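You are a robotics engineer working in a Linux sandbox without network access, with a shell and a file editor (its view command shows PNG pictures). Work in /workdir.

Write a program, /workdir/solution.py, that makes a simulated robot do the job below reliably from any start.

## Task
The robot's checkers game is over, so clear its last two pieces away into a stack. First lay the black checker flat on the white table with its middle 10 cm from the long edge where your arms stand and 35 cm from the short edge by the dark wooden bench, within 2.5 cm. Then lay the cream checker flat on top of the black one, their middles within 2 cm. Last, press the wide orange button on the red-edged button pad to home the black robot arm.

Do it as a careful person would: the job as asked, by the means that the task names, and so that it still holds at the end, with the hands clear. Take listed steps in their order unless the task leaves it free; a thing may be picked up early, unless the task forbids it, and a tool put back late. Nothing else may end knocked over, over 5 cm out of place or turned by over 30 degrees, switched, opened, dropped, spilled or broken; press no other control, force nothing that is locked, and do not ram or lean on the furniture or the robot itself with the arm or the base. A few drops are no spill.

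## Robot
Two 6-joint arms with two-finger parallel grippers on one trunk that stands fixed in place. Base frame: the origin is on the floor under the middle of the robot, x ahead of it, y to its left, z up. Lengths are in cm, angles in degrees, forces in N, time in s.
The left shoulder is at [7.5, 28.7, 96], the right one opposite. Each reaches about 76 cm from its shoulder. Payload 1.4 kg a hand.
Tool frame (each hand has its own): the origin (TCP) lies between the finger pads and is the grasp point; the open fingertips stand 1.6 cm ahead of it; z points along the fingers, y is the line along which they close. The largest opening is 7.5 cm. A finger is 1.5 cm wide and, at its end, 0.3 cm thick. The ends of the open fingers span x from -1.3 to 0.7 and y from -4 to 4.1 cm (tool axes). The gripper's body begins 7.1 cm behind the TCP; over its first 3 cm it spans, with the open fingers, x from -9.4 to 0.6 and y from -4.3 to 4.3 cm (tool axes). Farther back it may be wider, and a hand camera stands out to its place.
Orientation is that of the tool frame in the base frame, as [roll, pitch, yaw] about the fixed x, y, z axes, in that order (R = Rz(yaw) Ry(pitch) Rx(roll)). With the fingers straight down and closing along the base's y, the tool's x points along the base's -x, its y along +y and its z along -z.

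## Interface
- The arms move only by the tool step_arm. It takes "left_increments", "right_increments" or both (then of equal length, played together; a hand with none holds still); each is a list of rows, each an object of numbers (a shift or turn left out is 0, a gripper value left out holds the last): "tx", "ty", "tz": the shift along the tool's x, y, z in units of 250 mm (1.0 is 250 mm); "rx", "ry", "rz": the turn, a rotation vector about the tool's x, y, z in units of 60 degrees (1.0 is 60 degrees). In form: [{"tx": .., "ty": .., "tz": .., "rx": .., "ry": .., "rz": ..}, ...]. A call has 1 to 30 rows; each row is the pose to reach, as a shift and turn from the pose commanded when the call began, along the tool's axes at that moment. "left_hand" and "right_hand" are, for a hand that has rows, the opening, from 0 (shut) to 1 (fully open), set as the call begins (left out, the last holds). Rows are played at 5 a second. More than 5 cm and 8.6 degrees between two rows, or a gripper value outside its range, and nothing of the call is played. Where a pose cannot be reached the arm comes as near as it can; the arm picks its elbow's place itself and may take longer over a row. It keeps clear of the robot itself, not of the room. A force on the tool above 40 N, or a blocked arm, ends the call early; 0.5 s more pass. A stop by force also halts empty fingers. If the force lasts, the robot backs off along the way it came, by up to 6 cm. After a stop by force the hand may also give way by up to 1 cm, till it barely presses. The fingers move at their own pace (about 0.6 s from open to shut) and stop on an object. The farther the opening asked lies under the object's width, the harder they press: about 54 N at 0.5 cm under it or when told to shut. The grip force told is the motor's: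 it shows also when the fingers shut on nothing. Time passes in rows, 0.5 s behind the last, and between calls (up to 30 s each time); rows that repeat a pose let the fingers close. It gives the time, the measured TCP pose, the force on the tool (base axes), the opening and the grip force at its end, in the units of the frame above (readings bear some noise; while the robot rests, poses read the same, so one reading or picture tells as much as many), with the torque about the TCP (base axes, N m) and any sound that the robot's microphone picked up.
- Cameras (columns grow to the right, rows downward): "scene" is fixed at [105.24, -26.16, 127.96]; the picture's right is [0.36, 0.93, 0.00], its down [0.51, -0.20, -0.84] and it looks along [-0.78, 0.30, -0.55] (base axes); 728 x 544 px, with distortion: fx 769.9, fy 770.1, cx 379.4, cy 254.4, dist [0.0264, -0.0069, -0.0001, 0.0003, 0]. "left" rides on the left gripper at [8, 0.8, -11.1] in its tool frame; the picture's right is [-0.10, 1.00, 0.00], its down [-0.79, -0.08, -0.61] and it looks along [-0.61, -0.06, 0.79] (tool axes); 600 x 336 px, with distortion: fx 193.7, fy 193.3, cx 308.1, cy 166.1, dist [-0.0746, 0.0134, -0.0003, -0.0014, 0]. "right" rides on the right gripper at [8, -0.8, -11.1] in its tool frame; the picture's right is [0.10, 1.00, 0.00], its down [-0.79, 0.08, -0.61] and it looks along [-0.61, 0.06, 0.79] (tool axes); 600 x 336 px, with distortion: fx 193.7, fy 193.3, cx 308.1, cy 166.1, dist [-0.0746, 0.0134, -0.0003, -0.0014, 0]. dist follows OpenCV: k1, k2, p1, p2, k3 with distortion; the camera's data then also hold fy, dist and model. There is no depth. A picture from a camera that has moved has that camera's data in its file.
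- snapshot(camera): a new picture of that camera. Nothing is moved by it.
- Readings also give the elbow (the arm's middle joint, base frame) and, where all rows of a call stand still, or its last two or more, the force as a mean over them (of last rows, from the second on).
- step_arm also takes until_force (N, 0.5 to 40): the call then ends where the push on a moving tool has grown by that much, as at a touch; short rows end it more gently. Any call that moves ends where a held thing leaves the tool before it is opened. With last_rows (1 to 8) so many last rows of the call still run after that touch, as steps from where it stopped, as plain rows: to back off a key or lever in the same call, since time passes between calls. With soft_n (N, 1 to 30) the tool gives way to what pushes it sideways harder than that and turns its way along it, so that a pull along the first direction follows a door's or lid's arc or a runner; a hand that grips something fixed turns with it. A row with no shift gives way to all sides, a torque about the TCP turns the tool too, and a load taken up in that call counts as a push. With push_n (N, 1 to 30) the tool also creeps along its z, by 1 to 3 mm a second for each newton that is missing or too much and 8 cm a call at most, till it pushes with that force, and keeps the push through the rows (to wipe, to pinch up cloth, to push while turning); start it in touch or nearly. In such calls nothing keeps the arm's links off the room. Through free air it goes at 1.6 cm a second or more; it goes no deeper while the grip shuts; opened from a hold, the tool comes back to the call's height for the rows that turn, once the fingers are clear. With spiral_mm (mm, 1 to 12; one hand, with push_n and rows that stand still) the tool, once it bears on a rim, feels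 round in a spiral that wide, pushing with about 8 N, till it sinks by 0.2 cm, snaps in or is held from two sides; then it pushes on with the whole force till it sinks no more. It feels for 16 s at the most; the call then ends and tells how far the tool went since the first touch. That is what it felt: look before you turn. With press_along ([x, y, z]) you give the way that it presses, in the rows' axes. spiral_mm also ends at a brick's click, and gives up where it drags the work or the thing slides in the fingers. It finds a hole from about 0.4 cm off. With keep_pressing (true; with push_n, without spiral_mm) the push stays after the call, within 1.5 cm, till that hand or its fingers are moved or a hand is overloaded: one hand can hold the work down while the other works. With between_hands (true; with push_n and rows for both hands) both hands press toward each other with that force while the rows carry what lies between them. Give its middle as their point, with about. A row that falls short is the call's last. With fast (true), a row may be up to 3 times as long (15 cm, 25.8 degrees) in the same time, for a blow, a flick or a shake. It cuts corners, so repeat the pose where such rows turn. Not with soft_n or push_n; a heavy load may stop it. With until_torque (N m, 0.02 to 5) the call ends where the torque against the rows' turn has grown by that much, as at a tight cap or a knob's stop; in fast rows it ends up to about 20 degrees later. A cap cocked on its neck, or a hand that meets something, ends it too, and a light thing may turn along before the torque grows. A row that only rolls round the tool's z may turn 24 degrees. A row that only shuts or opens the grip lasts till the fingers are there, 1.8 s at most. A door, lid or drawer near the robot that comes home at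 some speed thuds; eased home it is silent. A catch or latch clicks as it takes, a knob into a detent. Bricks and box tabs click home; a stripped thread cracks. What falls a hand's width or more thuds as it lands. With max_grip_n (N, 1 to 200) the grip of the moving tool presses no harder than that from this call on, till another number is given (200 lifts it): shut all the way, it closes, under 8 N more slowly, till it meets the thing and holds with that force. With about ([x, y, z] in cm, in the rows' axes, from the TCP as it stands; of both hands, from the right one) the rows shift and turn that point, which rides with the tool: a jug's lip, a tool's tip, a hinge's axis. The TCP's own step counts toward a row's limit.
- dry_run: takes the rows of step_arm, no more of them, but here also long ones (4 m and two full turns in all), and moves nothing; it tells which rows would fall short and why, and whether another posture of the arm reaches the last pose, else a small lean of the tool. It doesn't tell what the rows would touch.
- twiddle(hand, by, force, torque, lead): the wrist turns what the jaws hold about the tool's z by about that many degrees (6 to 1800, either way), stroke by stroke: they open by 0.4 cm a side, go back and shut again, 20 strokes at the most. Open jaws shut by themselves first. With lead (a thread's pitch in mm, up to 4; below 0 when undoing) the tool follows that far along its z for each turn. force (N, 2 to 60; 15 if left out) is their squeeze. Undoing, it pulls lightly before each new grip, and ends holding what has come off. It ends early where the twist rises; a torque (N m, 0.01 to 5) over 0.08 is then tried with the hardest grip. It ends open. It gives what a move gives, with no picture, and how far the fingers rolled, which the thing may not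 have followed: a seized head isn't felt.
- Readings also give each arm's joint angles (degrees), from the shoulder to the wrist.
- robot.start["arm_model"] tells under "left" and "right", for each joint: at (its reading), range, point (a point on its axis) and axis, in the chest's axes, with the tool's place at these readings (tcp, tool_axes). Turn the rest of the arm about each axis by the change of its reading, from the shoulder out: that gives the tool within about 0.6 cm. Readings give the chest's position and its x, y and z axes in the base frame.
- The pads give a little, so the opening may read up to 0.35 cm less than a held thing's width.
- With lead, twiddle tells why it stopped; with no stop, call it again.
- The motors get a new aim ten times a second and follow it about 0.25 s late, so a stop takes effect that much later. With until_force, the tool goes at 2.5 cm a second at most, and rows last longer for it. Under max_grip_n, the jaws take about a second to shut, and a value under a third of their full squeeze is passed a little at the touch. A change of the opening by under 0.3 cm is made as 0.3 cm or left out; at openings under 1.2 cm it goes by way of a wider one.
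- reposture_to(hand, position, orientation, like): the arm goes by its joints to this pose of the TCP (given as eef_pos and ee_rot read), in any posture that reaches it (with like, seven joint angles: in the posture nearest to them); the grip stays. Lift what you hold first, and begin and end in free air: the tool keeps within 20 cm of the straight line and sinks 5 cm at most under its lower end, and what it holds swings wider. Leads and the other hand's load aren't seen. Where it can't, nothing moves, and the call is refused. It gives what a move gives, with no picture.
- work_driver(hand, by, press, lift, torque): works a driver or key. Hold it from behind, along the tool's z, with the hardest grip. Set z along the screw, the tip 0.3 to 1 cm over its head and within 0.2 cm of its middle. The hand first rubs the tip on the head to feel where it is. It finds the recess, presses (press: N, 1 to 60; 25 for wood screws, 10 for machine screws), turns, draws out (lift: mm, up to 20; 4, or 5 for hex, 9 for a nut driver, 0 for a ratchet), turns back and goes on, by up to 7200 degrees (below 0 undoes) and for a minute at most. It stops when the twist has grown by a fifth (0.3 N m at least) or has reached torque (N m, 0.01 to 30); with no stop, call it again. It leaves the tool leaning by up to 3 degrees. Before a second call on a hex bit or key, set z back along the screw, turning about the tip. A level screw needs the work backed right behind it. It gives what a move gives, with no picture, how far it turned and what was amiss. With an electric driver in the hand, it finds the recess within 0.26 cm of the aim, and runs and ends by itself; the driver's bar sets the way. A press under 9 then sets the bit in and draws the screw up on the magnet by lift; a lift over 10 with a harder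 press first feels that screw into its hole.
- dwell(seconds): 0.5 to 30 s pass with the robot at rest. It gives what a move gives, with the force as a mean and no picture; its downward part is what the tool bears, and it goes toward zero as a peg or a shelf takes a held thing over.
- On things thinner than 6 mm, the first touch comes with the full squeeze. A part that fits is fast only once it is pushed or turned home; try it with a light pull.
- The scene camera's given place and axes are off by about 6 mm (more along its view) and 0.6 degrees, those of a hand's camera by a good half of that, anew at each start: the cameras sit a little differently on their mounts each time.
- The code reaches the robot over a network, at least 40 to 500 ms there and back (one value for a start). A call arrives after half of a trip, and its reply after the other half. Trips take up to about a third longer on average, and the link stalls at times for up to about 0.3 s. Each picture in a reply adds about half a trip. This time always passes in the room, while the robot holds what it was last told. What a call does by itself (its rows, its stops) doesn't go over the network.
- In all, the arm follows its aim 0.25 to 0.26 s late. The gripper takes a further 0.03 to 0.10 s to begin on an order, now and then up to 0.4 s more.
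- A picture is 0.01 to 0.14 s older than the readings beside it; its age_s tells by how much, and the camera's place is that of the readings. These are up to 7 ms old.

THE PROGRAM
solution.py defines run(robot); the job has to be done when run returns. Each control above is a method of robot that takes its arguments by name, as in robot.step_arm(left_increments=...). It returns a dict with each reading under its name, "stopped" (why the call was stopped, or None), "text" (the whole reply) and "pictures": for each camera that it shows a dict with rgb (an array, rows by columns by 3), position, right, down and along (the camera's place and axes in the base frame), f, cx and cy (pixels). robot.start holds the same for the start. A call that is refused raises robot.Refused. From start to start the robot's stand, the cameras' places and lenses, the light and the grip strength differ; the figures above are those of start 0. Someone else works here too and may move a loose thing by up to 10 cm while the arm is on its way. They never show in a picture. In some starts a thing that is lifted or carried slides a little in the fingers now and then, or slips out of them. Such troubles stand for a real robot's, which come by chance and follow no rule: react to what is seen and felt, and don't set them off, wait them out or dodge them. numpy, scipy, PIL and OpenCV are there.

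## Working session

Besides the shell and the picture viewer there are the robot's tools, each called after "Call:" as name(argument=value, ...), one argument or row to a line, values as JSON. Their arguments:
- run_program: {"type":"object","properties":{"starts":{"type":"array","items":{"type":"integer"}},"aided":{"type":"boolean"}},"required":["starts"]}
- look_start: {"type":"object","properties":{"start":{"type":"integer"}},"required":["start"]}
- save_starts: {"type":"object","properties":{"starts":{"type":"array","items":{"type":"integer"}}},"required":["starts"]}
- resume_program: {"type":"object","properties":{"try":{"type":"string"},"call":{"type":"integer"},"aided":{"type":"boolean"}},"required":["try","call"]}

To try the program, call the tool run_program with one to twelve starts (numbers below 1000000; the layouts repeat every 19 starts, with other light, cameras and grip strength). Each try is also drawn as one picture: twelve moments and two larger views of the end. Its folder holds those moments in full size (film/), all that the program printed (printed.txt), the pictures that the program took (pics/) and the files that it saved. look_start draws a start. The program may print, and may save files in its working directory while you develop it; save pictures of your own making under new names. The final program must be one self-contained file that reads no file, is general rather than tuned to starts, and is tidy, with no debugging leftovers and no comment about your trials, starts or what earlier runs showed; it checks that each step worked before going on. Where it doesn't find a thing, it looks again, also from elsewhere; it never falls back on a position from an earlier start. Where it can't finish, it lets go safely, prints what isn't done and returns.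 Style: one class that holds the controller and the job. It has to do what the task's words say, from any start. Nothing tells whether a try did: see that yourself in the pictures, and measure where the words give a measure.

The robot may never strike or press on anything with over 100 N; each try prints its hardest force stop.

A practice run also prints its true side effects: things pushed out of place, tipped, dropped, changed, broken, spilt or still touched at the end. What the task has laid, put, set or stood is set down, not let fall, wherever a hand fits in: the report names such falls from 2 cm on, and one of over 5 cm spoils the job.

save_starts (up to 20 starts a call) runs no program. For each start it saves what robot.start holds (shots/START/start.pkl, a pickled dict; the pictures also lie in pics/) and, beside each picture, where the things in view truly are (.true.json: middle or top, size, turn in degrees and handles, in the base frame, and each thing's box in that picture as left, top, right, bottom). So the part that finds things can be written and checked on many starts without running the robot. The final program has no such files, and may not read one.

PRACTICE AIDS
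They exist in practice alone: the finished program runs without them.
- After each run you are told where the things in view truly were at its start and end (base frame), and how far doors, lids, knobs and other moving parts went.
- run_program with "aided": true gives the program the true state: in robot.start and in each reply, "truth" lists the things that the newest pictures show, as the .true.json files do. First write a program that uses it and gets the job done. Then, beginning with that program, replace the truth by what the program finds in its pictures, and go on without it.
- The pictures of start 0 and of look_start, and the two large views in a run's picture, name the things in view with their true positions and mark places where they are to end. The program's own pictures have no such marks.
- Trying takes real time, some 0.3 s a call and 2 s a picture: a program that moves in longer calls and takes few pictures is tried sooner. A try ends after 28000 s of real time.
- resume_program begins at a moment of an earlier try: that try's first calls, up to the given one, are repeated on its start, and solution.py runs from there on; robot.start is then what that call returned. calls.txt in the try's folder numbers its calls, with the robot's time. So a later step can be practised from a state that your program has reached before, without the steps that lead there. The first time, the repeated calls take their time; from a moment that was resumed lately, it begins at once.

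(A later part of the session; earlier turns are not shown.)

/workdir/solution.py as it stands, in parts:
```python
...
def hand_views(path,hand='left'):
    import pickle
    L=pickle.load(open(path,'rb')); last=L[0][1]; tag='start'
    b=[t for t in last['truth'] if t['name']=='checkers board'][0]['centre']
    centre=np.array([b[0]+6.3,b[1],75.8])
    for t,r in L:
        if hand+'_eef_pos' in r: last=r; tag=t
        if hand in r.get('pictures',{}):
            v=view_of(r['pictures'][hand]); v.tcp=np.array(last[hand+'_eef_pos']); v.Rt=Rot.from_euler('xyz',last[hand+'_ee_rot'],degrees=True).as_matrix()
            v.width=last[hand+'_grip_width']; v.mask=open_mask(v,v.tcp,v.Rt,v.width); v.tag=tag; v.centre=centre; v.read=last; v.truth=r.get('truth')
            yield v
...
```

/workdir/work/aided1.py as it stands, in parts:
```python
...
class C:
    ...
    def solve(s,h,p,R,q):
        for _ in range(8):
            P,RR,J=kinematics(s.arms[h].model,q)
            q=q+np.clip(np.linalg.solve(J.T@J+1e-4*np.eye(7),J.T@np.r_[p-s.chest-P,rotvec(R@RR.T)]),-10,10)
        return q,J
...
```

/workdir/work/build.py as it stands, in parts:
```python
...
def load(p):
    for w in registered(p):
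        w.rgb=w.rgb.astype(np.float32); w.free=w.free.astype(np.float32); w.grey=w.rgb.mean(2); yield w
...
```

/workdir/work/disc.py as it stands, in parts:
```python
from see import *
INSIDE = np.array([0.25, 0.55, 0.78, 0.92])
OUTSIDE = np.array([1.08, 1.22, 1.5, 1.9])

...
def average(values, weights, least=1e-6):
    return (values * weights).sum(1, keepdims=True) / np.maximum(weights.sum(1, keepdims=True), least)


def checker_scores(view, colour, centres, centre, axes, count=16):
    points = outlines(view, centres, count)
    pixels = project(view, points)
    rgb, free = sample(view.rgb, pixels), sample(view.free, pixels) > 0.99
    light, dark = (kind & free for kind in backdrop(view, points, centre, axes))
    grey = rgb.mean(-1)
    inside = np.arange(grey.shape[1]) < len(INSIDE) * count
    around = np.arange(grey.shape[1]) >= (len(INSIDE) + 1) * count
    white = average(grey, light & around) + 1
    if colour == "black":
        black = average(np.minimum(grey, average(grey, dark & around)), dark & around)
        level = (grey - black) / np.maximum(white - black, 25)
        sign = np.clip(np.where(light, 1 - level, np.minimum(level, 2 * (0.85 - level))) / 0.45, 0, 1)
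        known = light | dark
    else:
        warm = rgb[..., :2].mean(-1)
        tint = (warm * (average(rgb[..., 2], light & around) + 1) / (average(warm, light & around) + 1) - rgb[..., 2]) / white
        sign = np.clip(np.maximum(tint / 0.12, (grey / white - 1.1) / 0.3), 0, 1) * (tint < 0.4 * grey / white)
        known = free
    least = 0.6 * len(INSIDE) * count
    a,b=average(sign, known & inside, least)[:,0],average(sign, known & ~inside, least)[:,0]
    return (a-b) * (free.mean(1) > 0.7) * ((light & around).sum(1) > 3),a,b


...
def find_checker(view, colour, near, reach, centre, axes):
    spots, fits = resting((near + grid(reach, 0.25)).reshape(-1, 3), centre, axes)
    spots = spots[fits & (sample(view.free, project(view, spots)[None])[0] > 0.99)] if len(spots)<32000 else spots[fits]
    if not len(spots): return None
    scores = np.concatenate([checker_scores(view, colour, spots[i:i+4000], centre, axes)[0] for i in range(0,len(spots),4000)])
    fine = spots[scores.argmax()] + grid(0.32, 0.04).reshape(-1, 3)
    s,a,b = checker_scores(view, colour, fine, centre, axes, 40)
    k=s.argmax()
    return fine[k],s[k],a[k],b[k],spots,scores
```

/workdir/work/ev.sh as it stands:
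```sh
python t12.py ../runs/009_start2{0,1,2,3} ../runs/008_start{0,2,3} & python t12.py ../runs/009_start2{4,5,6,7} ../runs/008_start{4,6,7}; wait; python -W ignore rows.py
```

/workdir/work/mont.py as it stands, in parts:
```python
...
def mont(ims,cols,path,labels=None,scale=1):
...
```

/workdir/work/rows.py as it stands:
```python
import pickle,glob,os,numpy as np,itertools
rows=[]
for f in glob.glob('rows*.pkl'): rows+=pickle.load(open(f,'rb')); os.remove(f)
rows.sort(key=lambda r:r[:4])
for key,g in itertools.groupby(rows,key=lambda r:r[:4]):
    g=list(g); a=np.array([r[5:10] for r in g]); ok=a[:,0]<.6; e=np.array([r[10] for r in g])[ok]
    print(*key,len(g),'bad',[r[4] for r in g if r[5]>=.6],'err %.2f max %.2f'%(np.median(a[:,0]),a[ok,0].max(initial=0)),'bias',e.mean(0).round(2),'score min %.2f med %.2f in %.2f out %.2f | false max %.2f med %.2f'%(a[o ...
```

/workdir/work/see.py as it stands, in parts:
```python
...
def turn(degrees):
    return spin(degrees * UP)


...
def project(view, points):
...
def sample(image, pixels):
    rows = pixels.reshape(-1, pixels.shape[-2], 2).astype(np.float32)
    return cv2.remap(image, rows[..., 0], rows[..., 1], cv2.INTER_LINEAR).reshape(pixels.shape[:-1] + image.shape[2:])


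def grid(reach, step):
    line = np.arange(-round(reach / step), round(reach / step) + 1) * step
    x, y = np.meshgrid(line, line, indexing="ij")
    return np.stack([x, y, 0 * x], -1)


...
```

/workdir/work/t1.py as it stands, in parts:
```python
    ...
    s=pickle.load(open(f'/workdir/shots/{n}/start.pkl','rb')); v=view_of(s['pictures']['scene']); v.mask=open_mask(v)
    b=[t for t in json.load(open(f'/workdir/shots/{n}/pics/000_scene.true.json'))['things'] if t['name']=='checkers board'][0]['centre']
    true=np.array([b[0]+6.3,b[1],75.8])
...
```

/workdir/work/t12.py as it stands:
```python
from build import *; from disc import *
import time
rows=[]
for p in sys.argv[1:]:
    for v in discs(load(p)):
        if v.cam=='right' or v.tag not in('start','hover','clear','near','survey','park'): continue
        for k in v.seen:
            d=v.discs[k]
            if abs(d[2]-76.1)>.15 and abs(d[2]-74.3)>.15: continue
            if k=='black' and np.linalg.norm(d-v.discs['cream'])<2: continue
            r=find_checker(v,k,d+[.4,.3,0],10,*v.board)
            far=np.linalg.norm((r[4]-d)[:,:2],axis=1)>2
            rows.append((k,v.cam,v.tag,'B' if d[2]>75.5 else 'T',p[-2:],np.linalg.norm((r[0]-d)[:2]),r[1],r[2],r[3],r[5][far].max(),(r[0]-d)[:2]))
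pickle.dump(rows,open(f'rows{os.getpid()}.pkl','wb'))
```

View /workdir/work/z.png

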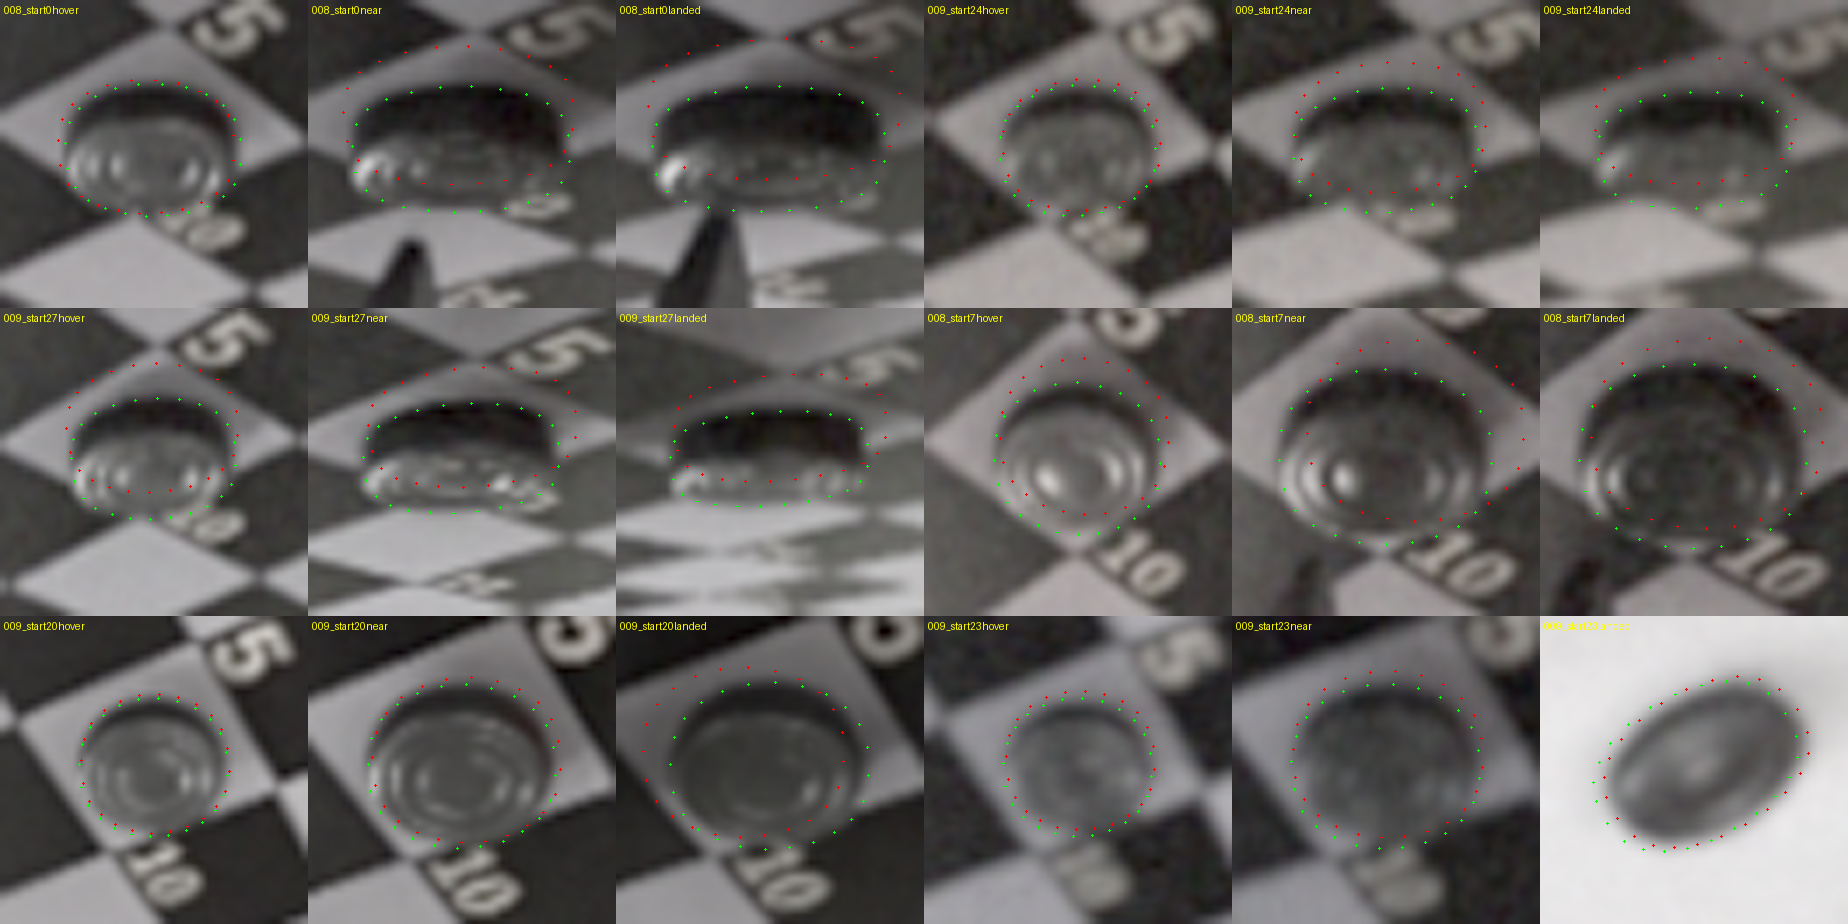

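```bash
cd /workdir/work; python - <<'E'
s=open('disc.py').read()
s=s.replace("""        known = light | dark
""","""        known = light | dark
        inner, outer = (slice(ring * count, (ring + 1) * count) for ring in (len(INSIDE) - 1, len(INSIDE)))
        step = np.clip(np.log((grey[:, outer] + 10) / (grey[:, inner] + 10)), -0.3, 0.9)
        sharp = average(step, light[:, outer] & light[:, inner], 0.5 * count)[:, 0]
""").replace("""        known = free
""","""        known = free
        sharp = 0
""").replace("(a-b) * (free","(a-b+W*sharp) * (free").replace("grid(0.32, 0.04)","grid(0.6, 0.04)").replace("INSIDE = np.array([0.25, 0.55, 0.78, 0.92])","import os\nW=float(os.environ.get('W',1))\nINSIDE = np.array([0.25, 0.52, 0.72, 0.88])").replace("[1.08, 1.22,","[1.06, 1.22,")
open('disc.py','w').write(s)
E
W=1 bash ev.sh; W=2 bash ev.sh | grep black
```

```text
black left clear T 8 bad [] err 0.09 max 0.18 bias [0.03 0.07] score min 1.33 med 1.67 in 1.00 out 0.18 | false max 0.52 med 0.33
black left hover B 24 bad [] err 0.03 max 0.15 bias [0.01 0.  ] score min 0.96 med 1.43 in 0.94 out 0.22 | false max 0.53 med 0.47
black left hover T 11 bad [] err 0.08 max 0.16 bias [-0.    0.04] score min 1.47 med 1.76 in 1.00 out 0.13 | false max 0.34 med 0.26
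black left near B 20 bad [] err 0.06 max 0.14 bias [-0.03 -0.01] score min 1.25 med 1.46 in 0.95 out 0.28 | false max 0.74 med 0.57
black left near T 10 bad [] err 0.08 max 0.14 bias [-0.01  0.03] score min 1.64 med 1.76 in 1.00 out 0.13 | false max 0.39 med 0.20
black left survey B 18 bad [] err 0.11 max 0.22 bias [ 0.08 -0.07] score min 0.79 med 1.08 in 0.94 out 0.34 | false max 0.52 med 0.49
black scene clear T 8 bad [] err 0.02 max 0.08 bias [0.01 0.01] score min 1.64 med 1.76 in 1.00 out 0.14 | false max 0.83 med 0.68
black scene start B 14 bad [] err 0.04 max 0.07 bias [ 0.02 -0.03] score min 1.53 med 1.72 in 1.00 out 0.14 | false max 0.63 med 0.45
cream left clear B 8 bad [] err 0.13 max 0.25 bias [ 0.1  -0.06] score min 0.39 med 0.78 in 0.94 out 0.16 | false max 0.30 med 0.25
cream left hover B 35 bad [] err 0.11 max 0.22 bias [0.11 0.  ] score min 0.77 med 0.84 in 0.99 out 0.16 | false max 0.54 med 0.25
cream left near B 30 bad [] err 0.10 max 0.23 bias [0.1 0. ] score min 0.73 med 0.83 in 0.99 out 0.15 | false max 0.61 med 0.34
cream left survey B 18 bad [] err 0.08 max 0.26 bias [ 0.11 -0.04] score min 0.69 med 0.75 in 0.94 out 0.19 | false max 0.48 med 0.34
cream scene clear B 8 bad [] err 0.07 max 0.08 bias [-0.   -0.02] score min 0.74 med 0.81 in 0.99 out 0.18 | false max 0.53 med 0.37
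cream scene start B 14 bad [] err 0.06 max 0.11 bias [-0.03 -0.  ] score min 0.75 med 0.82 in 0.99 out 0.17 | false max 0.51 med 0.40
black left clear T 8 bad [] err 0.09 max 0.18 bias [0.03 0.08] score min 1.85 med 2.52 in 1.00 out 0.18 | false max 0.65 med 0.38
black left hover B 24 bad [] err 0.05 max 0.15 bias [0.01 0.  ] score min 1.38 med 2.16 in 0.94 out 0.22 | false max 0.61 med 0.50
black left hover T 11 bad [] err 0.08 max 0.16 bias [-0.    0.04] score min 2.08 med 2.62 in 1.00 out 0.13 | false max 0.35 med 0.26
black left near B 20 bad [] err 0.05 max 0.13 bias [-0.02 -0.01] score min 1.92 med 2.31 in 0.95 out 0.29 | false max 0.76 med 0.61
black left near T 10 bad [] err 0.08 max 0.14 bias [-0.01  0.03] score min 2.41 med 2.65 in 1.00 out 0.13 | false max 0.39 med 0.21
black left survey B 18 bad [] err 0.13 max 0.22 bias [ 0.1  -0.09] score min 1.02 med 1.57 in 0.94 out 0.36 | false max 0.57 med 0.52
black scene clear T 8 bad [] err 0.03 max 0.11 bias [0.02 0.02] score min 2.42 med 2.66 in 1.00 out 0.14 | false max 1.14 med 0.77
black scene start B 14 bad [] err 0.04 max 0.07 bias [ 0.01 -0.02] score min 2.23 med 2.57 in 1.00 out 0.14 | false max 0.67 med 0.45
```

```bash
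cd /workdir/work; cat > more.py <<'E'
from see import *
BUTTON_HEIGHT=3.1
def find_edge(view, start, heading):
    """The strongest long step from bright to dark on the way outward from start: a point on it and its normal."""
    best = (0, None, None)
    outward, along = np.meshgrid(np.arange(0, 60, 0.15), np.arange(-20, 20, 0.5), indexing="ij")
    for angle in np.arange(-12, 12.1, 0.5):
        axes = turn(heading + angle)
        pixels = project(view, start + outward[..., None] * axes[:, 0] + along[..., None] * axes[:, 1])
        grey, free = sample(view.grey, pixels), sample(view.free, pixels) > 0.99
        step = (grey[:-6] - grey[6:]) * free[:-6] * free[6:]
        score = step.mean(1)
        if score.max() > best[0]:
            best = (score.max(), start + outward[score.argmax() + 3, 0] * axes[:, 0], axes[:, 0])
    return best
def find_button(view, near, reach):
    spots = near + grid(reach, 0.1)
    pixels = project(view, spots)
    red, green, blue = np.moveaxis(sample(view.rgb, pixels), -1, 0)
    hue = (green - blue) / np.maximum(red - blue, 1)
    orange = (red - blue > np.maximum(0.3 * red, 35)) & (hue > 0.2) & (hue < 0.65) & (sample(view.free, pixels) > 0.99)
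    orange = ndimage.binary_opening(ndimage.binary_closing(orange, np.ones((7, 7))), np.ones((5, 5)))
    found=[]
    for contour in cv2.findContours(orange.astype(np.uint8), cv2.RETR_EXTERNAL, cv2.CHAIN_APPROX_NONE)[0]:
        (column, row), sides, _ = cv2.minAreaRect(contour)
        short, long = np.sort(sides) / 10
        if long>2.5: found.append((spots[round(row), round(column)],short,long,cv2.contourArea(contour)/100/short/long))
    return found
E
cat > t14.py <<'E'
from build import *; from more import *
np.set_printoptions(precision=2,suppress=True)
for p in sorted(glob.glob('../runs/00[89]_*')):
    vs=list(load(p)); c=vs[0].board[0]; x0,Y=c[0]-17,c[1]+56; b=[t for t in vs[0].truth if t['name']=='home button'][0]['centre']
    v=[v for v in vs if v.tag=='survey'][0]
    st=c+[0,20,-1.8]
    s1,p1,n1=find_edge(v,st,180); s2,p2,n2=find_edge(v,st,90)
    g=np.linalg.solve([n1[:2],n2[:2]],[n1@p1-10,n2@p2-35])
    print(p[-11:],'%.0f %.0f'%(s1,s2),n1[1].round(3),n2[0].round(3),g-[x0+10,Y-35],end=' | ')
    for v in vs:
        if v.tag=='start' or v.cam=='right' and v.tag in('rhover','rnear'):
            print(v.tag,[(*(f[0]-b)[:2].round(2).tolist(),*np.round(f[1:],1).tolist()) for f in find_button(v,np.r_[c[:2],76.85],40)],end=' ')
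    print()
E
python t14.py; python - <<'E'
import pickle,glob
for p in sorted(glob.glob('../runs/009_*')):
    L=pickle.load(open(p+'/log.pkl','rb'))
    print(p[-2:],[(t,r['heard']) for t,r in L if 'heard' in r],sum(t=='press' for t,r in L))
E
```

```text
/008_start0 133 182 0.009 0.0 [0.06 0.45] | start [(-0.1, 0.0, 2.3, 5.6, 1.0)] 
/008_start2 106 121 0.0 -0.009 [0.05 0.39] | start [(-0.1, -0.1, 2.4, 5.9, 1.0)] 
/008_start3 143 201 0.0 0.0 [0.2  0.45] | start [(-0.1, -0.1, 2.5, 6.0, 1.0)] rhover [(0.1, 0.1, 2.1, 5.7, 1.0)] rnear [(0.2, 0.1, 2.2, 5.7, 0.8)] 
/008_start4 124 153 0.0 -0.009 [0.05 0.69] | start [(-0.1, -0.1, 2.5, 5.8, 1.0)] 
/008_start6 137 151 0.0 -0.009 [0.05 0.24] | start [(-0.1, -0.1, 2.2, 5.8, 1.0)] 
/008_start7 136 173 0.0 0.0 [0.05 0.3 ] | start [(-0.1, -0.1, 2.1, 5.5, 1.0)] 
009_start20 130 149 0.0 -0.009 [0.05 0.39] | start [(-0.1, 0.0, 2.4, 5.6, 1.0)] rhover [(0.1, 0.1, 2.2, 5.7, 1.0)] rnear [(0.1, 0.1, 2.3, 5.8, 0.9)] 
009_start21 148 183 0.0 -0.009 [0.05 0.39] | start [(-0.1, 0.1, 2.1, 5.7, 1.0)] rhover [(0.2, 0.1, 2.4, 5.8, 1.0)] rnear [(0.1, 0.1, 2.5, 5.8, 1.0)] 
009_start22 129 153 0.0 -0.009 [0.05 0.39] | start [(-0.1, 0.0, 2.1, 5.8, 1.0)] rhover [(0.1, 0.1, 2.3, 5.7, 1.0)] rnear [(0.1, 0.1, 2.5, 5.7, 0.9)] 
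009_start23 132 145 0.0 -0.009 [0.05 0.69] | start [(-0.1, 0.0, 2.3, 5.6, 1.0)] rhover [(0.1, 0.1, 2.4, 5.8, 1.0)] rnear [(0.1, 0.2, 2.5, 5.8, 0.8)] 
009_start24 120 129 0.0 0.0 [0.05 0.75] | start [(-0.1, 0.0, 2.4, 5.6, 1.0)] 
009_start25 126 133 0.0 -0.009 [-0.1   0.24] | start [(-0.1, -0.1, 2.6, 5.7, 1.0)] 
009_start26 153 195 0.009 0.0 [0.06 0.3 ] | start [(0.0, 0.0, 2.0, 5.6, 1.0)] rhover [(0.3, 0.0, 2.3, 5.6, 1.0)] rnear [(0.3, 0.0, 2.5, 5.6, 0.9)] 
009_start27 140 169 0.0 0.0 [0.05 0.45] | start [(-0.1, 0.0, 2.1, 5.6, 1.0)] rhover [(0.2, 0.1, 2.2, 5.5, 1.0)] rnear [(0.3, 0.0, 2.3, 5.6, 1.0)] 
20 [('press', 'click')] 2
21 [('press', 'click')] 1
22 [('press', 'click')] 2
23 [('press', 'click')] 2
24 [] 0
25 [] 0
26 [('press', 'click')] 2
27 [('press', 'click')] 2
```

```bash
cd /workdir/work; cat > t15.py <<'E'
from build import *; from mont import mont
ims=[]
for p,tag,n in(('009_start20','clear',1),('009_start20','near',0),('009_start21','park',0),('009_start26','park',0)):
    v=[v for v in load('../runs/'+p) if v.tag==tag and v.cam!='right'][n]; c,R=v.board
    P=c+(grid(3.5,.02)+[-10,10,0])@R.T
    im=((sample(v.rgb,project(v,P))/255)**.5*255).astype(np.uint8)
    for t in(11.1,11.5,12,12.5):
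        k=int((t-10+3.5)/.02); im[::4,k]=(255,0,0); im[350-k,::4]=(255,0,0)
    ims.append(im); print((v.place-c).round())
mont(ims,4,'z.png',None,1.2)
E
python t15.py
```

```text
[ 41. -25.  51.]
[-16.   9.  11.]
[ 17. -41.  63.]
[ 16. -26.  74.]
```

View /workdir/work/z.png

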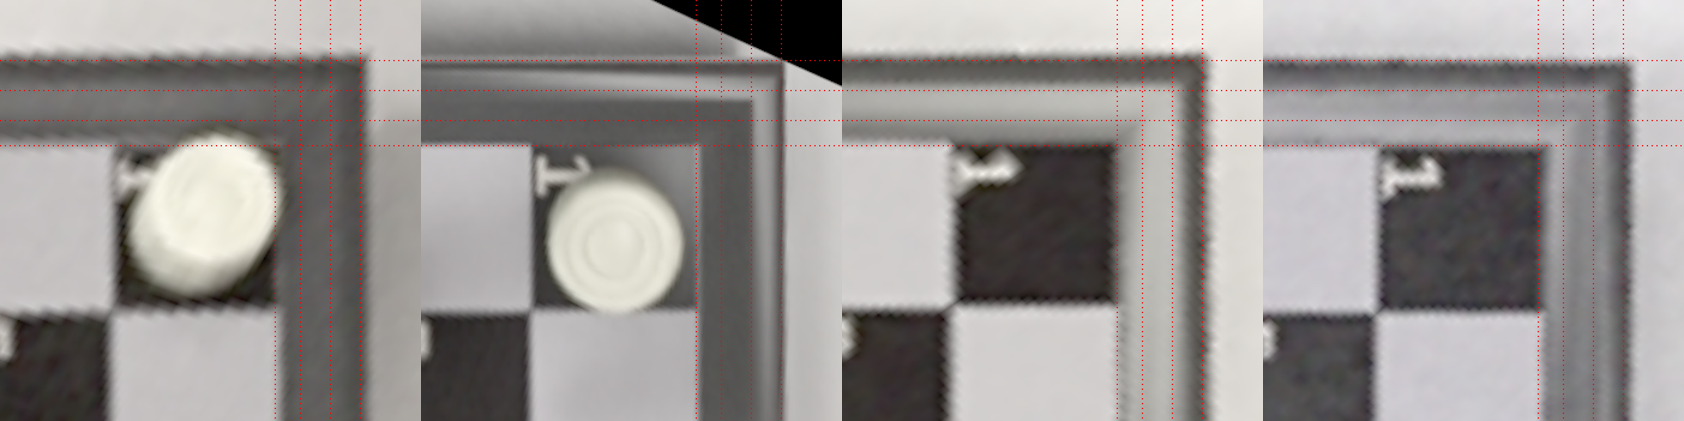

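```bash
cd /workdir/work; python - <<'E'
import pickle,numpy as np
for s in (0,5,11):
    S=pickle.load(open(f'../shots/{s}/start.pkl','rb'))
    print(s,{k:S[k] for k in ('left_eef_pos','right_eef_pos','left_ee_rot','right_ee_rot')})
print(S['arm_model']['left'])
print([k for k in S])
for s in range(19):
    S=pickle.load(open(f'../shots/{s}/start.pkl','rb')); print(s,np.round(S['pictures']['scene']['position']),round(S['pictures']['scene']['f']),end='; ')
E
```

```text
0 {'left_eef_pos': [26.0, 8.05, 100.78], 'right_eef_pos': [34.04, -19.93, 93.29], 'left_ee_rot': [-179.6, -0.1, 179.8], 'right_ee_rot': [179.5, 0.2, -180.0]}
5 {'left_eef_pos': [37.05, 13.9, 93.41], 'right_eef_pos': [36.33, -15.42, 93.33], 'left_ee_rot': [179.9, 0.5, -180.0], 'right_ee_rot': [179.5, 0.1, 179.9]}
11 {'left_eef_pos': [30.41, 24.93, 97.51], 'right_eef_pos': [27.23, -3.4, 93.32], 'left_ee_rot': [-179.6, -0.2, 179.9], 'right_ee_rot': [179.8, 0.6, -179.8]}
{'at': [9.71, 4.5, 0.0, 101.03, 74.58, 89.58, 9.61], 'range': [[-148.0, 173.0], [-88.0, 118.0], [0.0, 0.0], [2.0, 175.0], [-88.0, 88.0], [2.0, 178.0], [-118.0, 118.0]], 'point': [[6.0, 30.0, -4.09], [7.97, 29.66, 0.0], [7.97, 29.66, 0.0], [10.01, 29.31, 26.32], [34.86, 25.06, 25.54], [38.74, 24.4, 18.13], [34.84, 25.04, 14.61]], 'axis': [[0.0, 0.0, -1.0], [0.1687, 0.9857, 0.0], [0.0, 0.0, 0.0], [0.1687, 0.9857, 0.0], [0.1687, 0.9857, 0.0], [0.9857, -0.1687, -0.0019], [0.0031, 0.007, 1.0]], 'slides': [False, False, False, False, False, False, False], 'tcp': [30.4, 24.95, 1.52], 'tool_axes': [[-1.0, 0.0017, 0.0031], [0.0017, 1.0, -0.007], [-0.0031, -0.007, -1.0]]}
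['stopped', 'text', 'time', 'left_eef_pos', 'left_ee_rot', 'left_force', 'left_ft_torque', 'left_grip_width', 'left_gripper_force', 'left_joint angles', 'left_elbow', 'right_eef_pos', 'right_ee_rot', 'right_force', 'right_ft_torque', 'right_grip_width', 'right_gripper_force', 'right_joint angles', 'right_elbow', 'chest position', 'chest axes', 'pictures', 'arm_model']
0 [105. -26. 128.] 770; 1 [123.  -5. 157.] 770; 2 [ 92.  23. 132.] 770; 3 [100.  29. 127.] 770; 4 [123.  25. 161.] 770; 5 [100.   9. 140.] 770; 6 [ 97.  23. 140.] 730; 7 [ 89. -19. 142.] 770; 8 [ 82.  23. 149.] 693; 9 [ 98.  -6. 129.] 770; 10 [ 86. -55. 128.] 756; 11 [ 92.  23. 138.] 770; 12 [ 95. -15. 133.] 770; 13 [ 83.  31. 144.] 770; 14 [ 95.  23. 140.] 770; 15 [108.   8. 130.] 770; 16 [106.  16. 130.] 770; 17 [ 56. -49. 147.] 651; 18 [100.   3. 142.] 770; 
```

```bash
cd /workdir; cat > work/main.py <<'E'
"""Stack the black and the cream checker on the table, then press the orange home button.

The chequered board serves as a gauge: every picture is fitted to its squares, which ties the cameras,
the fingertips and all that is seen to one frame. Lengths are in cm, angles in degrees.
"""
from itertools import product
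from types import SimpleNamespace

import cv2
import numpy as np
from scipy import ndimage
from scipy.optimize import least_squares
from scipy.spatial.transform import Rotation

UP = np.array([0.0, 0.0, 1.0])
SIDE = {"left": 1, "right": -1}

# The job.
FROM_LONG_EDGE, FROM_SHORT_EDGE = 10.0, 35.0
GOAL_TOLERANCE, STACK_TOLERANCE = 1.3, 0.7

# Sizes of the things.
SQUARE, BOARD_HALF, BOARD_HEIGHT, RIM_HEIGHT = 2.775, 12.5, 1.8, 0.2
RADIUS, THICKNESS = 1.05, 0.55
BUTTON_HEIGHT = 3.1

# The hand, in the tool frame.
TIP = np.array([0.5, 0.0, 1.55])
TIP_HALF_THICKNESS, TIP_AT_TOUCH = 0.17, 0.1
WRIST = np.array([-4.4, 0.0, -24.05])
WIDE_OPEN, GRASP_OPEN = 7.5, 3.6
STEEPEST_TILT = 48

# How far each joint is led ahead of its aim to overcome its friction, in long moves and in fine steps.
LEAD = np.array([0.15, 0.75, 0, 0.5, 0.3, 0.15, 0.2])
FINE_LEAD = np.array([0.1, 0.7, 0, 0, 0.15, 0, 0])

# Rings on which a checker's outline is probed, in parts of its size.
INSIDE, OUTSIDE = (0.25, 0.52, 0.72, 0.88), (1.06, 1.22, 1.5, 1.9)


# Geometry

def spin(vector):
    return Rotation.from_rotvec(vector, degrees=True).as_matrix()


def turn(angle):
    return spin(angle * UP)


def rotvec(matrix):
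    return Rotation.from_matrix(matrix).as_rotvec(degrees=True)


def apart(a, b):
    return np.linalg.norm((a - b)[..., :2], axis=-1)


def grid(reach, step):
    line = np.arange(-round(reach / step), round(reach / step) + 1) * step
    x, y = np.meshgrid(line, line, indexing="ij")
    return np.stack([x, y, 0 * x], -1)


def box(*spans):
    return np.array(list(product(*spans)), float)


def tool(heading, tilt):
    """Tool axes with the fingers leaning from straight down toward heading, closing across it."""
    return turn(heading) @ spin([0, -tilt, 0]) @ np.diag([-1.0, 1, -1])


def kinematics(model, angles):
    """TCP, tool axes and Jacobian of an arm in the chest's axes."""
    rotation, shift, joints = np.eye(3), np.zeros(3), []
    for at, point, axis, angle in zip(model["at"], np.array(model["point"]), np.array(model["axis"]), angles):
        joints.append((rotation @ point + shift, rotation @ axis))
        step = spin(axis * (angle - at))
        shift, rotation = shift + rotation @ (point - step @ point), rotation @ step
    tcp = rotation @ model["tcp"] + shift
    jacobian = np.array([np.r_[np.radians(np.cross(axis, tcp - point)), axis] for point, axis in joints]).T
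    return tcp, rotation @ np.transpose(model["tool_axes"]), jacobian


def board_distance(board, points):
    """How far points lie from the board's middle, measured square to its sides."""
    return np.abs((points - board.centre) @ board.axes)[..., :2].max(-1)


def floor_under(board, points):
    """Height of the board's field or of the table under points."""
    return board.centre[2] - BOARD_HEIGHT * (board_distance(board, points) > BOARD_HALF)


def lying_at(board, points):
    """Middle of a checker that lies flat at each of points."""
    return np.concatenate([points[..., :2], floor_under(board, points)[..., None] + THICKNESS / 2], -1)


# Pictures

def make_view(picture):
    rgb = np.asarray(picture["rgb"], np.float32)
    u, _, vt = np.linalg.svd(np.column_stack([picture["right"], picture["down"], picture["along"]]))
    free = np.zeros(rgb.shape[:2], np.float32)
    free[2:-2, 2:-2] = 1
    return SimpleNamespace(
        rgb=rgb, grey=rgb.mean(2), free=free, place=np.array(picture["position"], float), axes=u @ vt,
        focal=np.array([picture["f"], picture.get("fy", picture["f"])]),
        middle=np.array([picture["cx"], picture["cy"]]), dist=picture.get("dist", [0] * 5))


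def moved(view, rotation=np.eye(3), pivot=0.0, shift=0.0):
    place = pivot + rotation @ (view.place - pivot) + shift
    return SimpleNamespace(**{**vars(view), "place": place, "axes": rotation @ view.axes})


def project(view, points):
    seen = (points - view.place) @ view.axes
    depth = np.maximum(seen[..., 2], 1e-3)
    x, y = np.clip(seen[..., 0] / depth, -3, 3), np.clip(seen[..., 1] / depth, -3, 3)
    k1, k2, p1, p2, k3 = view.dist
    r2 = x * x + y * y
    gain = 1 + r2 * (k1 + r2 * (k2 + r2 * k3))
    column = x * gain + 2 * p1 * x * y + p2 * (r2 + 2 * x * x)
    row = y * gain + p1 * (r2 + 2 * y * y) + 2 * p2 * x * y
    return np.stack([column, row], -1) * view.focal + view.middle


def sample(image, pixels):
    return cv2.remap(image, pixels.astype(np.float32), None, cv2.INTER_LINEAR)


def in_sight(view, pixels):
    return sample(view.free, pixels) > 0.99


def hide(view, points):
    """Mark what the hull of points covers as not to be looked at."""
    cv2.fillConvexPoly(view.free, cv2.convexHull(np.round(project(view, points)).astype(np.int32)), 0)


def hide_fingers(view, tcp, axes, width):
    finger = np.array([[0.5, -0.1, 1.7], [0.5, 0.4, 1.7], [-0.9, -0.1, 1.7], [1, 1.5, -2],
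                       [1.6, -0.1, -6], [1.6, 2.4, -6], [-3, -0.1, -6]]) + [0, width / 2, 0]
    palm = np.r_[box((-4, 2), (-5, 5), [-6.3]), box([1], (-5, 5), [-12])]
    for part in (finger, finger * [1, -1, 1], palm):
        hide(view, tcp + part @ axes.T)


def find_fingertip(grey, guess):
    """Pixel of the dark finger's point near guess, or None if it does not stand out clearly."""
    left, top = np.round(guess).astype(int) - 16
    window = cv2.resize(grey[top:top + 32, left:left + 32], None, fx=8, fy=8, interpolation=cv2.INTER_CUBIC)
    dark, bright = np.percentile(window, 3), np.median(window[:64])
    labels, _ = ndimage.label(window < (dark + bright) / 2)
    rows, columns = np.nonzero(labels == np.bincount(labels[-1], minlength=2)[1:].argmax() + 1)
    if bright < dark + 50 or len(rows) < 200 or rows.min() < 8:
        return None
    point = columns[rows < rows.min() + 24]
    if np.ptp(point) > 56:
        return None
    return np.array([left + (point.mean() + 0.5) / 8, top + rows.min() / 8]) - 0.5


def find_mount(view, tcp, axes, width):
    """How far a hand's camera sits off its given place (tool axes), by where it sees the fingertips."""
    tips = tcp + (TIP + box([0], (-1, 1), [0]) * (width / 2 + TIP_HALF_THICKNESS)) @ axes.T
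    seen = [find_fingertip(view.grey, guess) for guess in project(view, tips)]
    if any(pixel is None for pixel in seen):
        return None
    fit = least_squares(lambda x: (project(moved(view, shift=axes @ x), tips) - seen).ravel(), np.zeros(3))
    return fit.x if np.abs(fit.fun).max() < 1.1 and np.linalg.norm(fit.x) < 1.8 else None


def match_board(view, board, reach):
    """Score and size of the shift of the board, within reach, that best meets the crossings of its squares."""
    cell = SQUARE / 8
    steps = int(reach / cell)
    pixels = project(view, board.centre + grid((26 + steps) * cell, cell) @ board.axes.T)
    image, free = np.log(cv2.blur(sample(view.grey, pixels), (3, 3)) + 25), in_sight(view, pixels)
    a, b, c, d = image[:-4, :-4], image[4:, 4:], image[:-4, 4:], image[4:, :-4]
    free = free[:-4, :-4] & free[4:, 4:] & free[:-4, 4:] & free[4:, :-4]
    crossing = [free * (np.clip(contrast / 0.4, 0, 1) - 0.35)
                for contrast in (np.minimum(a, b) - np.maximum(c, d), np.minimum(c, d) - np.maximum(a, b))]
    size = 2 * steps + 1
    score = sum(crossing[(i + j) % 2][8 * i:8 * i + size, 8 * j:8 * j + size] for i in range(7) for j in range(7))
    score = cv2.blur(score.astype(np.float32), (3, 3))
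    i, j = np.unravel_index(score.argmax(), score.shape)
    return score[i, j], board.axes @ [i - steps, j - steps, 0] * cell


def square_edges(board):
    """Points on the sides of the light squares, and the way into the square at each."""
    sides = np.array([[1.0, 0, 0], [-1, 0, 0], [0, 1, 0], [0, -1, 0]])
    edges = [(np.array([i - 3.5, j - 3.5, 0]) - inward / 2 + along * inward[[1, 0, 2]], inward)
             for i, j, inward, along in product(range(8), range(8), sides, (-0.27, 0, 0.27)) if (i + j) % 2 == 0]
    points, inwards = map(np.array, zip(*edges))
    return board.centre + SQUARE * points @ board.axes.T, inwards @ board.axes.T


def align(view, board):
    """The view posed so that the squares' sides fall on the edges in its picture, or None if they don't."""
    points, inwards = square_edges(board)
    grey = cv2.GaussianBlur(view.grey, (0, 0), 0.6)
    across = np.linspace(-1, 1, 25)
    for span, least_pixels in ((1.0, 9), (0.8, 7), (0.6, 0), (0.45, 0), (0.4, 0)):
        pixels = project(view, points)
        along = project(view, points + 0.1 * np.cross(inwards, UP)) - pixels
        along /= np.linalg.norm(along, axis=1, keepdims=True) + 1e-9
        normal = along[:, ::-1] * [1, -1]
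        scale = 10 * np.sum((project(view, points + 0.1 * inwards) - pixels) * normal, 1)
        normal, scale = normal * np.sign(scale)[:, None], np.abs(scale)
        half = np.maximum(scale * span, 2.0)[:, None]
        lines = pixels[:, None] + (half * across)[..., None] * normal[:, None]
        profile = sum(sample(grey, lines + side * along[:, None]) for side in (-1, 0, 1)) / 3
        slope = np.gradient(profile, axis=1) * 12 / half
        peak, steepest = slope.argmax(1), slope.max(1)
        weight = np.maximum(slope - 0.6 * steepest[:, None], 0) * (np.abs(np.arange(25) - peak[:, None]) * half < 24)
        edges = pixels + normal * average(across * half, weight)
        usable = in_sight(view, lines).all(1)
        usable &= scale * SQUARE > max(4.5, min(least_pixels, np.median(scale * SQUARE)))
        good = usable & (peak > 1) & (peak < 23) & (steepest > 4)
        good &= profile[:, -4:].mean(1) > profile[:, :4].mean(1) + 8
        if good.sum() < 30:
            return None

        def misfit(x):
            seen = project(moved(view, spin(x[:3]), board.centre, x[3:]), points[good])
            return np.r_[np.sum((seen - edges[good]) * normal[good], 1), 0.3 * x]

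        fit = least_squares(misfit, np.zeros(6), loss="cauchy", f_scale=1.5 * span ** 2)
        view = moved(view, spin(fit.x[:3]), board.centre, fit.x[3:])
    hits = np.sum(np.abs(fit.fun[:-6]) < 0.6)
    misses = usable.sum() - hits
    view.quality = hits - misses
    return view if hits > max(60, 3 * misses) else None


def register(view, board, pivot, angles, reach):
    """Poses of the view near its own that fit the board."""
    guesses = []
    for vector in product(angles, repeat=3):
        guess = moved(view, spin(vector), pivot)
        score, shift = match_board(guess, board, reach)
        guesses.append((score, moved(guess, shift=-shift)))
    guesses.sort(key=lambda entry: -entry[0])
    return [fit for fit in (align(guess, board) for _, guess in [(0, view)] + guesses[:4]) if fit]


def find_board(view, near, heights, reach):
    """The board within reach of near, as this view places it, or None."""
    guesses = []
    for height, heading in product(heights, range(-90, 90, 2)):
        guess = SimpleNamespace(centre=np.r_[near[:2], height], axes=turn(heading))
        score, shift = match_board(view, guess, reach)
        guess.centre += shift
        guesses.append((score, guess))
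    guesses.sort(key=lambda entry: -entry[0])
    fits = [(fit, guess) for fit, guess in ((align(view, guess), guess) for _, guess in guesses[:10]) if fit]
    if not fits:
        return None
    fit, guess = max(fits, key=lambda entry: entry[0].quality)
    twist = view.axes @ fit.axes.T
    return SimpleNamespace(centre=view.place + twist @ (guess.centre - fit.place),
                           axes=turn(rotvec(twist)[2]) @ guess.axes)


def find_edge(view, start, heading):
    """The table's edge that is met on going from start toward heading: a point on it and its normal, or None."""
    outward, along = np.meshgrid(np.arange(0, 60, 0.15), np.arange(-20, 20, 0.5), indexing="ij")
    strongest, edge = 45, None
    for angle in np.arange(-12, 12.1, 0.5):
        normal, tangent, _ = turn(heading + angle).T
        pixels = project(view, start + outward[..., None] * normal + along[..., None] * tangent)
        grey, free = sample(view.grey, pixels), in_sight(view, pixels)
        step = ((grey[:-4] - grey[4:]) * free[:-4] * free[4:]).mean(1)
        if step.max() > strongest:
            strongest, edge = step.max(), (start + outward[step.argmax() + 2, 0] * normal, normal)
    return edge


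def find_button(view, near, reach):
    """Middle of the wide orange button on the level of near, or None."""
    spots = near + grid(reach, 0.1)
    pixels = project(view, spots)
    red, green, blue = np.moveaxis(sample(view.rgb, pixels), -1, 0)
    hue = (green - blue) / np.maximum(red - blue, 1)
    orange = (red - blue > np.maximum(0.3 * red, 35)) & (hue > 0.2) & (hue < 0.65) & in_sight(view, pixels)
    orange = ndimage.binary_opening(ndimage.binary_closing(orange, np.ones((7, 7))), np.ones((5, 5)))
    found = []
    for contour in cv2.findContours(orange.astype(np.uint8), cv2.RETR_EXTERNAL, cv2.CHAIN_APPROX_NONE)[0]:
        (column, row), sides, _ = cv2.minAreaRect(contour)
        if 14 < min(sides) < 33 and 48 < max(sides) < 66 and cv2.contourArea(contour) > 0.7 * np.prod(sides):
            found.append(spots[round(row), round(column)])
    return min(found, key=lambda spot: apart(spot, near), default=None)


def average(values, weights, least=1e-6):
    return (values * weights).sum(1, keepdims=True) / np.maximum(weights.sum(1, keepdims=True), least)


def outlines(view, middles, count):
    """Rings of count points in and around the outline that a checker at each of middles shows to the view."""
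    angles = np.arange(count) * 2 * np.pi / count
    ring = np.column_stack([np.cos(angles), np.sin(angles), 0 * angles])
    far_side = np.tanh(3 * (middles - view.place) @ ring.T / apart(middles, view.place)[:, None])
    outline = RADIUS * ring + far_side[..., None] * UP * (THICKNESS / 2 - 0.05)
    rings = np.reshape(INSIDE + OUTSIDE, (-1, 1, 1)) * outline[:, None]
    return middles[:, None] + rings.reshape(len(middles), -1, 3)


def backdrop(view, board, points):
    """Which points the view sees before a light square or the table, and which before a dark square."""
    rays, eye = (points - view.place) @ board.axes, (view.place - board.centre) @ board.axes
    face, foot = (eye[:2] + rays[..., :2] * (level - eye[2]) / rays[..., 2:] for level in (0, -BOARD_HEIGHT))
    cells = face / SQUARE
    square = (np.abs(cells).max(-1) < 4) & (np.abs(cells - np.round(cells)).min(-1) > 0.04)
    dark = np.floor(cells).sum(-1) % 2 == 1
    table = np.minimum(np.abs(face).max(-1), np.abs(foot).max(-1)) > BOARD_HALF + 0.3
    return square & ~dark | table, square & dark


def checker_scores(view, board, colour, middles, count):
    """How well a checker at each of middles explains the picture: its colour fills the outline and ends there."""
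    points = outlines(view, middles, count)
    pixels = project(view, points)
    rgb, free = sample(view.rgb, pixels), in_sight(view, pixels)
    light, dark = (kind & free for kind in backdrop(view, board, points))
    grey = rgb.mean(-1)
    ring = np.arange(grey.shape[1]) // count - len(INSIDE)
    white = average(grey, light & (ring > 0)) + 1
    step = np.log((grey[:, ring == 0] + 10) / (grey[:, ring == -1] + 10))
    if colour == "black":
        black = average(np.minimum(grey, average(grey, dark & (ring > 0))), dark & (ring > 0))
        level = (grey - black) / np.maximum(white - black, 25)
        likeness = np.clip(np.where(light, 1 - level, np.minimum(level, 2 * (0.85 - level))) / 0.45, 0, 1)
        telling, contrasting = light | dark, light
    else:
        warm, blue = rgb[..., :2].mean(-1), rgb[..., 2]
        balance = (average(blue, light & (ring > 0)) + 1) / (average(warm, light & (ring > 0)) + 1)
        tint = (warm * balance - blue) / white
        likeness = np.clip(np.maximum(tint / 0.12, (grey / white - 1.1) / 0.3), 0, 1) * (tint < 0.4 * grey / white)
        telling, contrasting, step = free, free & ~light, -step / 2
    inside, outside = (average(likeness, telling & part, 0.6 * part.sum()) for part in (ring < 0, ring >= 0))
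    sharpness = average(np.clip(step, -0.3, 0.9), contrasting[:, ring == 0] & contrasting[:, ring == -1], count / 2)
    judged = (free.mean(1) > 0.7) & ((light & (ring > 0)).sum(1) > 3)
    return (inside - outside + sharpness)[:, 0] * judged


def find_checker(view, board, colour, near, reach, level=None):
    """Middle of the checker within reach of near, lying on the board, the table or at level; else None."""
    spots = lying_at(board, near + grid(reach, 0.25))
    if level is not None:
        spots[..., 2] = level
    distance = np.linalg.norm(spots - view.place, axis=-1)
    clear = in_sight(view, project(view, spots)) & (distance < view.focal[0] / 4)
    clear &= (view.place[2] - spots[..., 2] > 0.2 * distance) & (apart(spots, near) <= reach)
    spots = spots[clear & (np.abs(board_distance(board, spots) - BOARD_HALF - 0.2) > 0.6)]
    if not len(spots):
        return None
    scores = np.concatenate([checker_scores(view, board, colour, part, 16)
                             for part in np.array_split(spots, len(spots) // 3000 + 1)])
    scores -= least_score(board, colour, spots)
    spots = spots[scores.argmax()] + grid(0.4, 0.04).reshape(-1, 3)
    scores = checker_scores(view, board, colour, spots, 40) - least_score(board, colour, spots)
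    return spots[scores.argmax()] if scores.max() > 0 else None


def least_score(board, colour, spots):
    on_board, on_table = (0.78, 1.1) if colour == "black" else (0.8, 0.5)
    return np.where(board_distance(board, spots) < BOARD_HALF, on_board, on_table)


def shows_black(view, place):
    """Whether some of a black checker at place peeps out from under what lies on it."""
    grey = sample(view.grey, project(view, outlines(view, place[None], 40))).reshape(-1, 40)
    return np.mean(grey[:len(INSIDE)] < 0.45 * np.median(grey[-1])) > 0.05


class CheckerStacker:
    """Controls both arms by sight and does the job."""

    def __init__(self, robot):
        self.robot, self.now = robot, robot.start
        self.chest = np.array(robot.start["chest position"], float)
        self.models = robot.start["arm_model"]
        self.commands = {hand: self.reading(hand) for hand in SIDE}
        self.eyes = {camera: SimpleNamespace(twist=np.eye(3), shift=np.zeros(3), mount=np.zeros(3), fitted=False)
                     for camera in ("scene", *SIDE)}
        self.board = self.goal = None
        self.places = {}
        self.held = None
        self.to_do = ["lay the black checker", "lay the cream checker on it", "press the home button"]
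        self.done = 0

    # Moving

    def reading(self, hand):
        axes = Rotation.from_euler("xyz", self.now[hand + "_ee_rot"], degrees=True).as_matrix()
        return np.array(self.now[hand + "_eef_pos"], float), axes

    def true_pose(self, hand):
        """The TCP's pose as read, corrected by what the hand's camera saw last."""
        (tcp, axes), eye = self.reading(hand), self.eyes[hand]
        return tcp + eye.shift, eye.twist @ axes

    def tip(self, hand):
        tcp, axes = self.true_pose(hand)
        return tcp + axes @ TIP

    def width(self, hand):
        return self.now[hand + "_grip_width"]

    def play(self, hand, poses, opening=None, **options):
        """Command TCP poses in the terms of the readings; tells whether the call ran to its end."""
        tcp, axes = self.commands[hand]
        steps = [np.r_[axes.T @ (place - tcp) / 25, rotvec(axes.T @ frame) / 60] for place, frame in poses]
        options[hand + "_increments"] = [dict(zip(("tx", "ty", "tz", "rx", "ry", "rz"), step.tolist()))
                                         for step in steps]
        if opening is not None:
            options[hand + "_hand"] = opening / WIDE_OPEN
        self.now = self.robot.step_arm(**options)
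        self.commands[hand] = self.reading(hand) if self.now["stopped"] else poses[-1]
        return not self.now["stopped"]

    def solve(self, hand, tcp, axes, angles):
        """Joint angles near the given ones that reach a pose, and the Jacobian there."""
        for _ in range(8):
            place, frame, jacobian = kinematics(self.models[hand], angles)
            error = np.r_[tcp - self.chest - place, rotvec(axes @ frame.T)]
            change = np.linalg.solve(jacobian.T @ jacobian + 1e-4 * np.eye(7), jacobian.T @ error)
            angles = angles + np.clip(change, -10, 10)
        return angles, jacobian

    def travel(self, hand, waypoints, stride=2.5, **options):
        """Take the fingertips straight through (place, tool axes) waypoints, by stride per row."""
        eye, (tcp, axes) = self.eyes[hand], self.reading(hand)
        angles, _ = self.solve(hand, tcp, axes, np.array(self.now[hand + "_joint angles"]))
        poses, lead = [], np.zeros(7)
        for place, frame in waypoints:
            way, swing = place - frame @ TIP - eye.shift - tcp, rotvec(eye.twist.T @ frame @ axes.T)
            count = int(np.ceil(max(np.linalg.norm(way) / stride, np.linalg.norm(swing) / (2.2 * stride), 1)))
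            for _ in range(count):
                tcp, axes, before = tcp + way / count, spin(swing / count) @ axes, angles
                angles, jacobian = self.solve(hand, tcp, axes, angles)
                lead = np.clip(lead + 4 * (angles - before), -LEAD, LEAD)
                poses.append((tcp + jacobian[:3] @ lead, spin(jacobian[3:] @ lead) @ axes))
        poses.append(poses[-1])
        return all(self.play(hand, poses[first:first + 30], **options) for first in range(0, len(poses), 30))

    def nudge(self, hand, target, boost=1.0):
        """A fine step of the fingertips, made with only three joints so that the others stay put."""
        tcp, axes = self.reading(hand)
        jacobian = kinematics(self.models[hand], self.now[hand + "_joint angles"])[2]
        at_tip = jacobian[:3] + np.radians(np.cross(jacobian[3:].T, axes @ TIP).T)
        way, change, joints = target - self.tip(hand), np.zeros(7), [0, 1, 4]
        change[joints] = np.linalg.solve(at_tip[:, joints], way)
        lead = FINE_LEAD * boost * np.clip(change / 0.15, -1, 1)
        count = int(np.linalg.norm(way) / 0.6) + 1
        steps = [jacobian @ (change * min(row / count, 1) + lead) for row in range(1, count + 2)]
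        return self.play(hand, [(tcp + step[:3], spin(step[3:]) @ axes) for step in steps])

    def rest(self, hand, rows=1, **options):
        """Command the pose that the hand is in, so that it presses on nothing."""
        return self.play(hand, [self.reading(hand)] * rows, **options)

    def lower(self, hand, target):
        """Ease the fingertips down onto target, or onto what is in the way."""
        for height, boost in ((0.55, 1), (0.15, 1), (0, 1), (0, 1.2), (0, 1.4)):
            if self.tip(hand)[2] > target[2] + height + 0.1 and not self.nudge(hand, target + height * UP, boost):
                break
        self.rest(hand)

    def withdraw(self, hand):
        """Rise straight up, then back to where the hand's camera sees what was under the fingers."""
        tip, axes = self.tip(hand), self.true_pose(hand)[1]
        back = turn(self.bearing(hand, tip)) @ [-4, 0, 0]
        self.travel(hand, [(tip + 2.5 * UP, axes), (tip + 8 * UP + back, axes)], 1.5)

    def park(self, hand):
        """Stand the hand on its own side, short of the table and high above it."""
        place = self.base(hand) + [25, 5 * SIDE[hand], -3]
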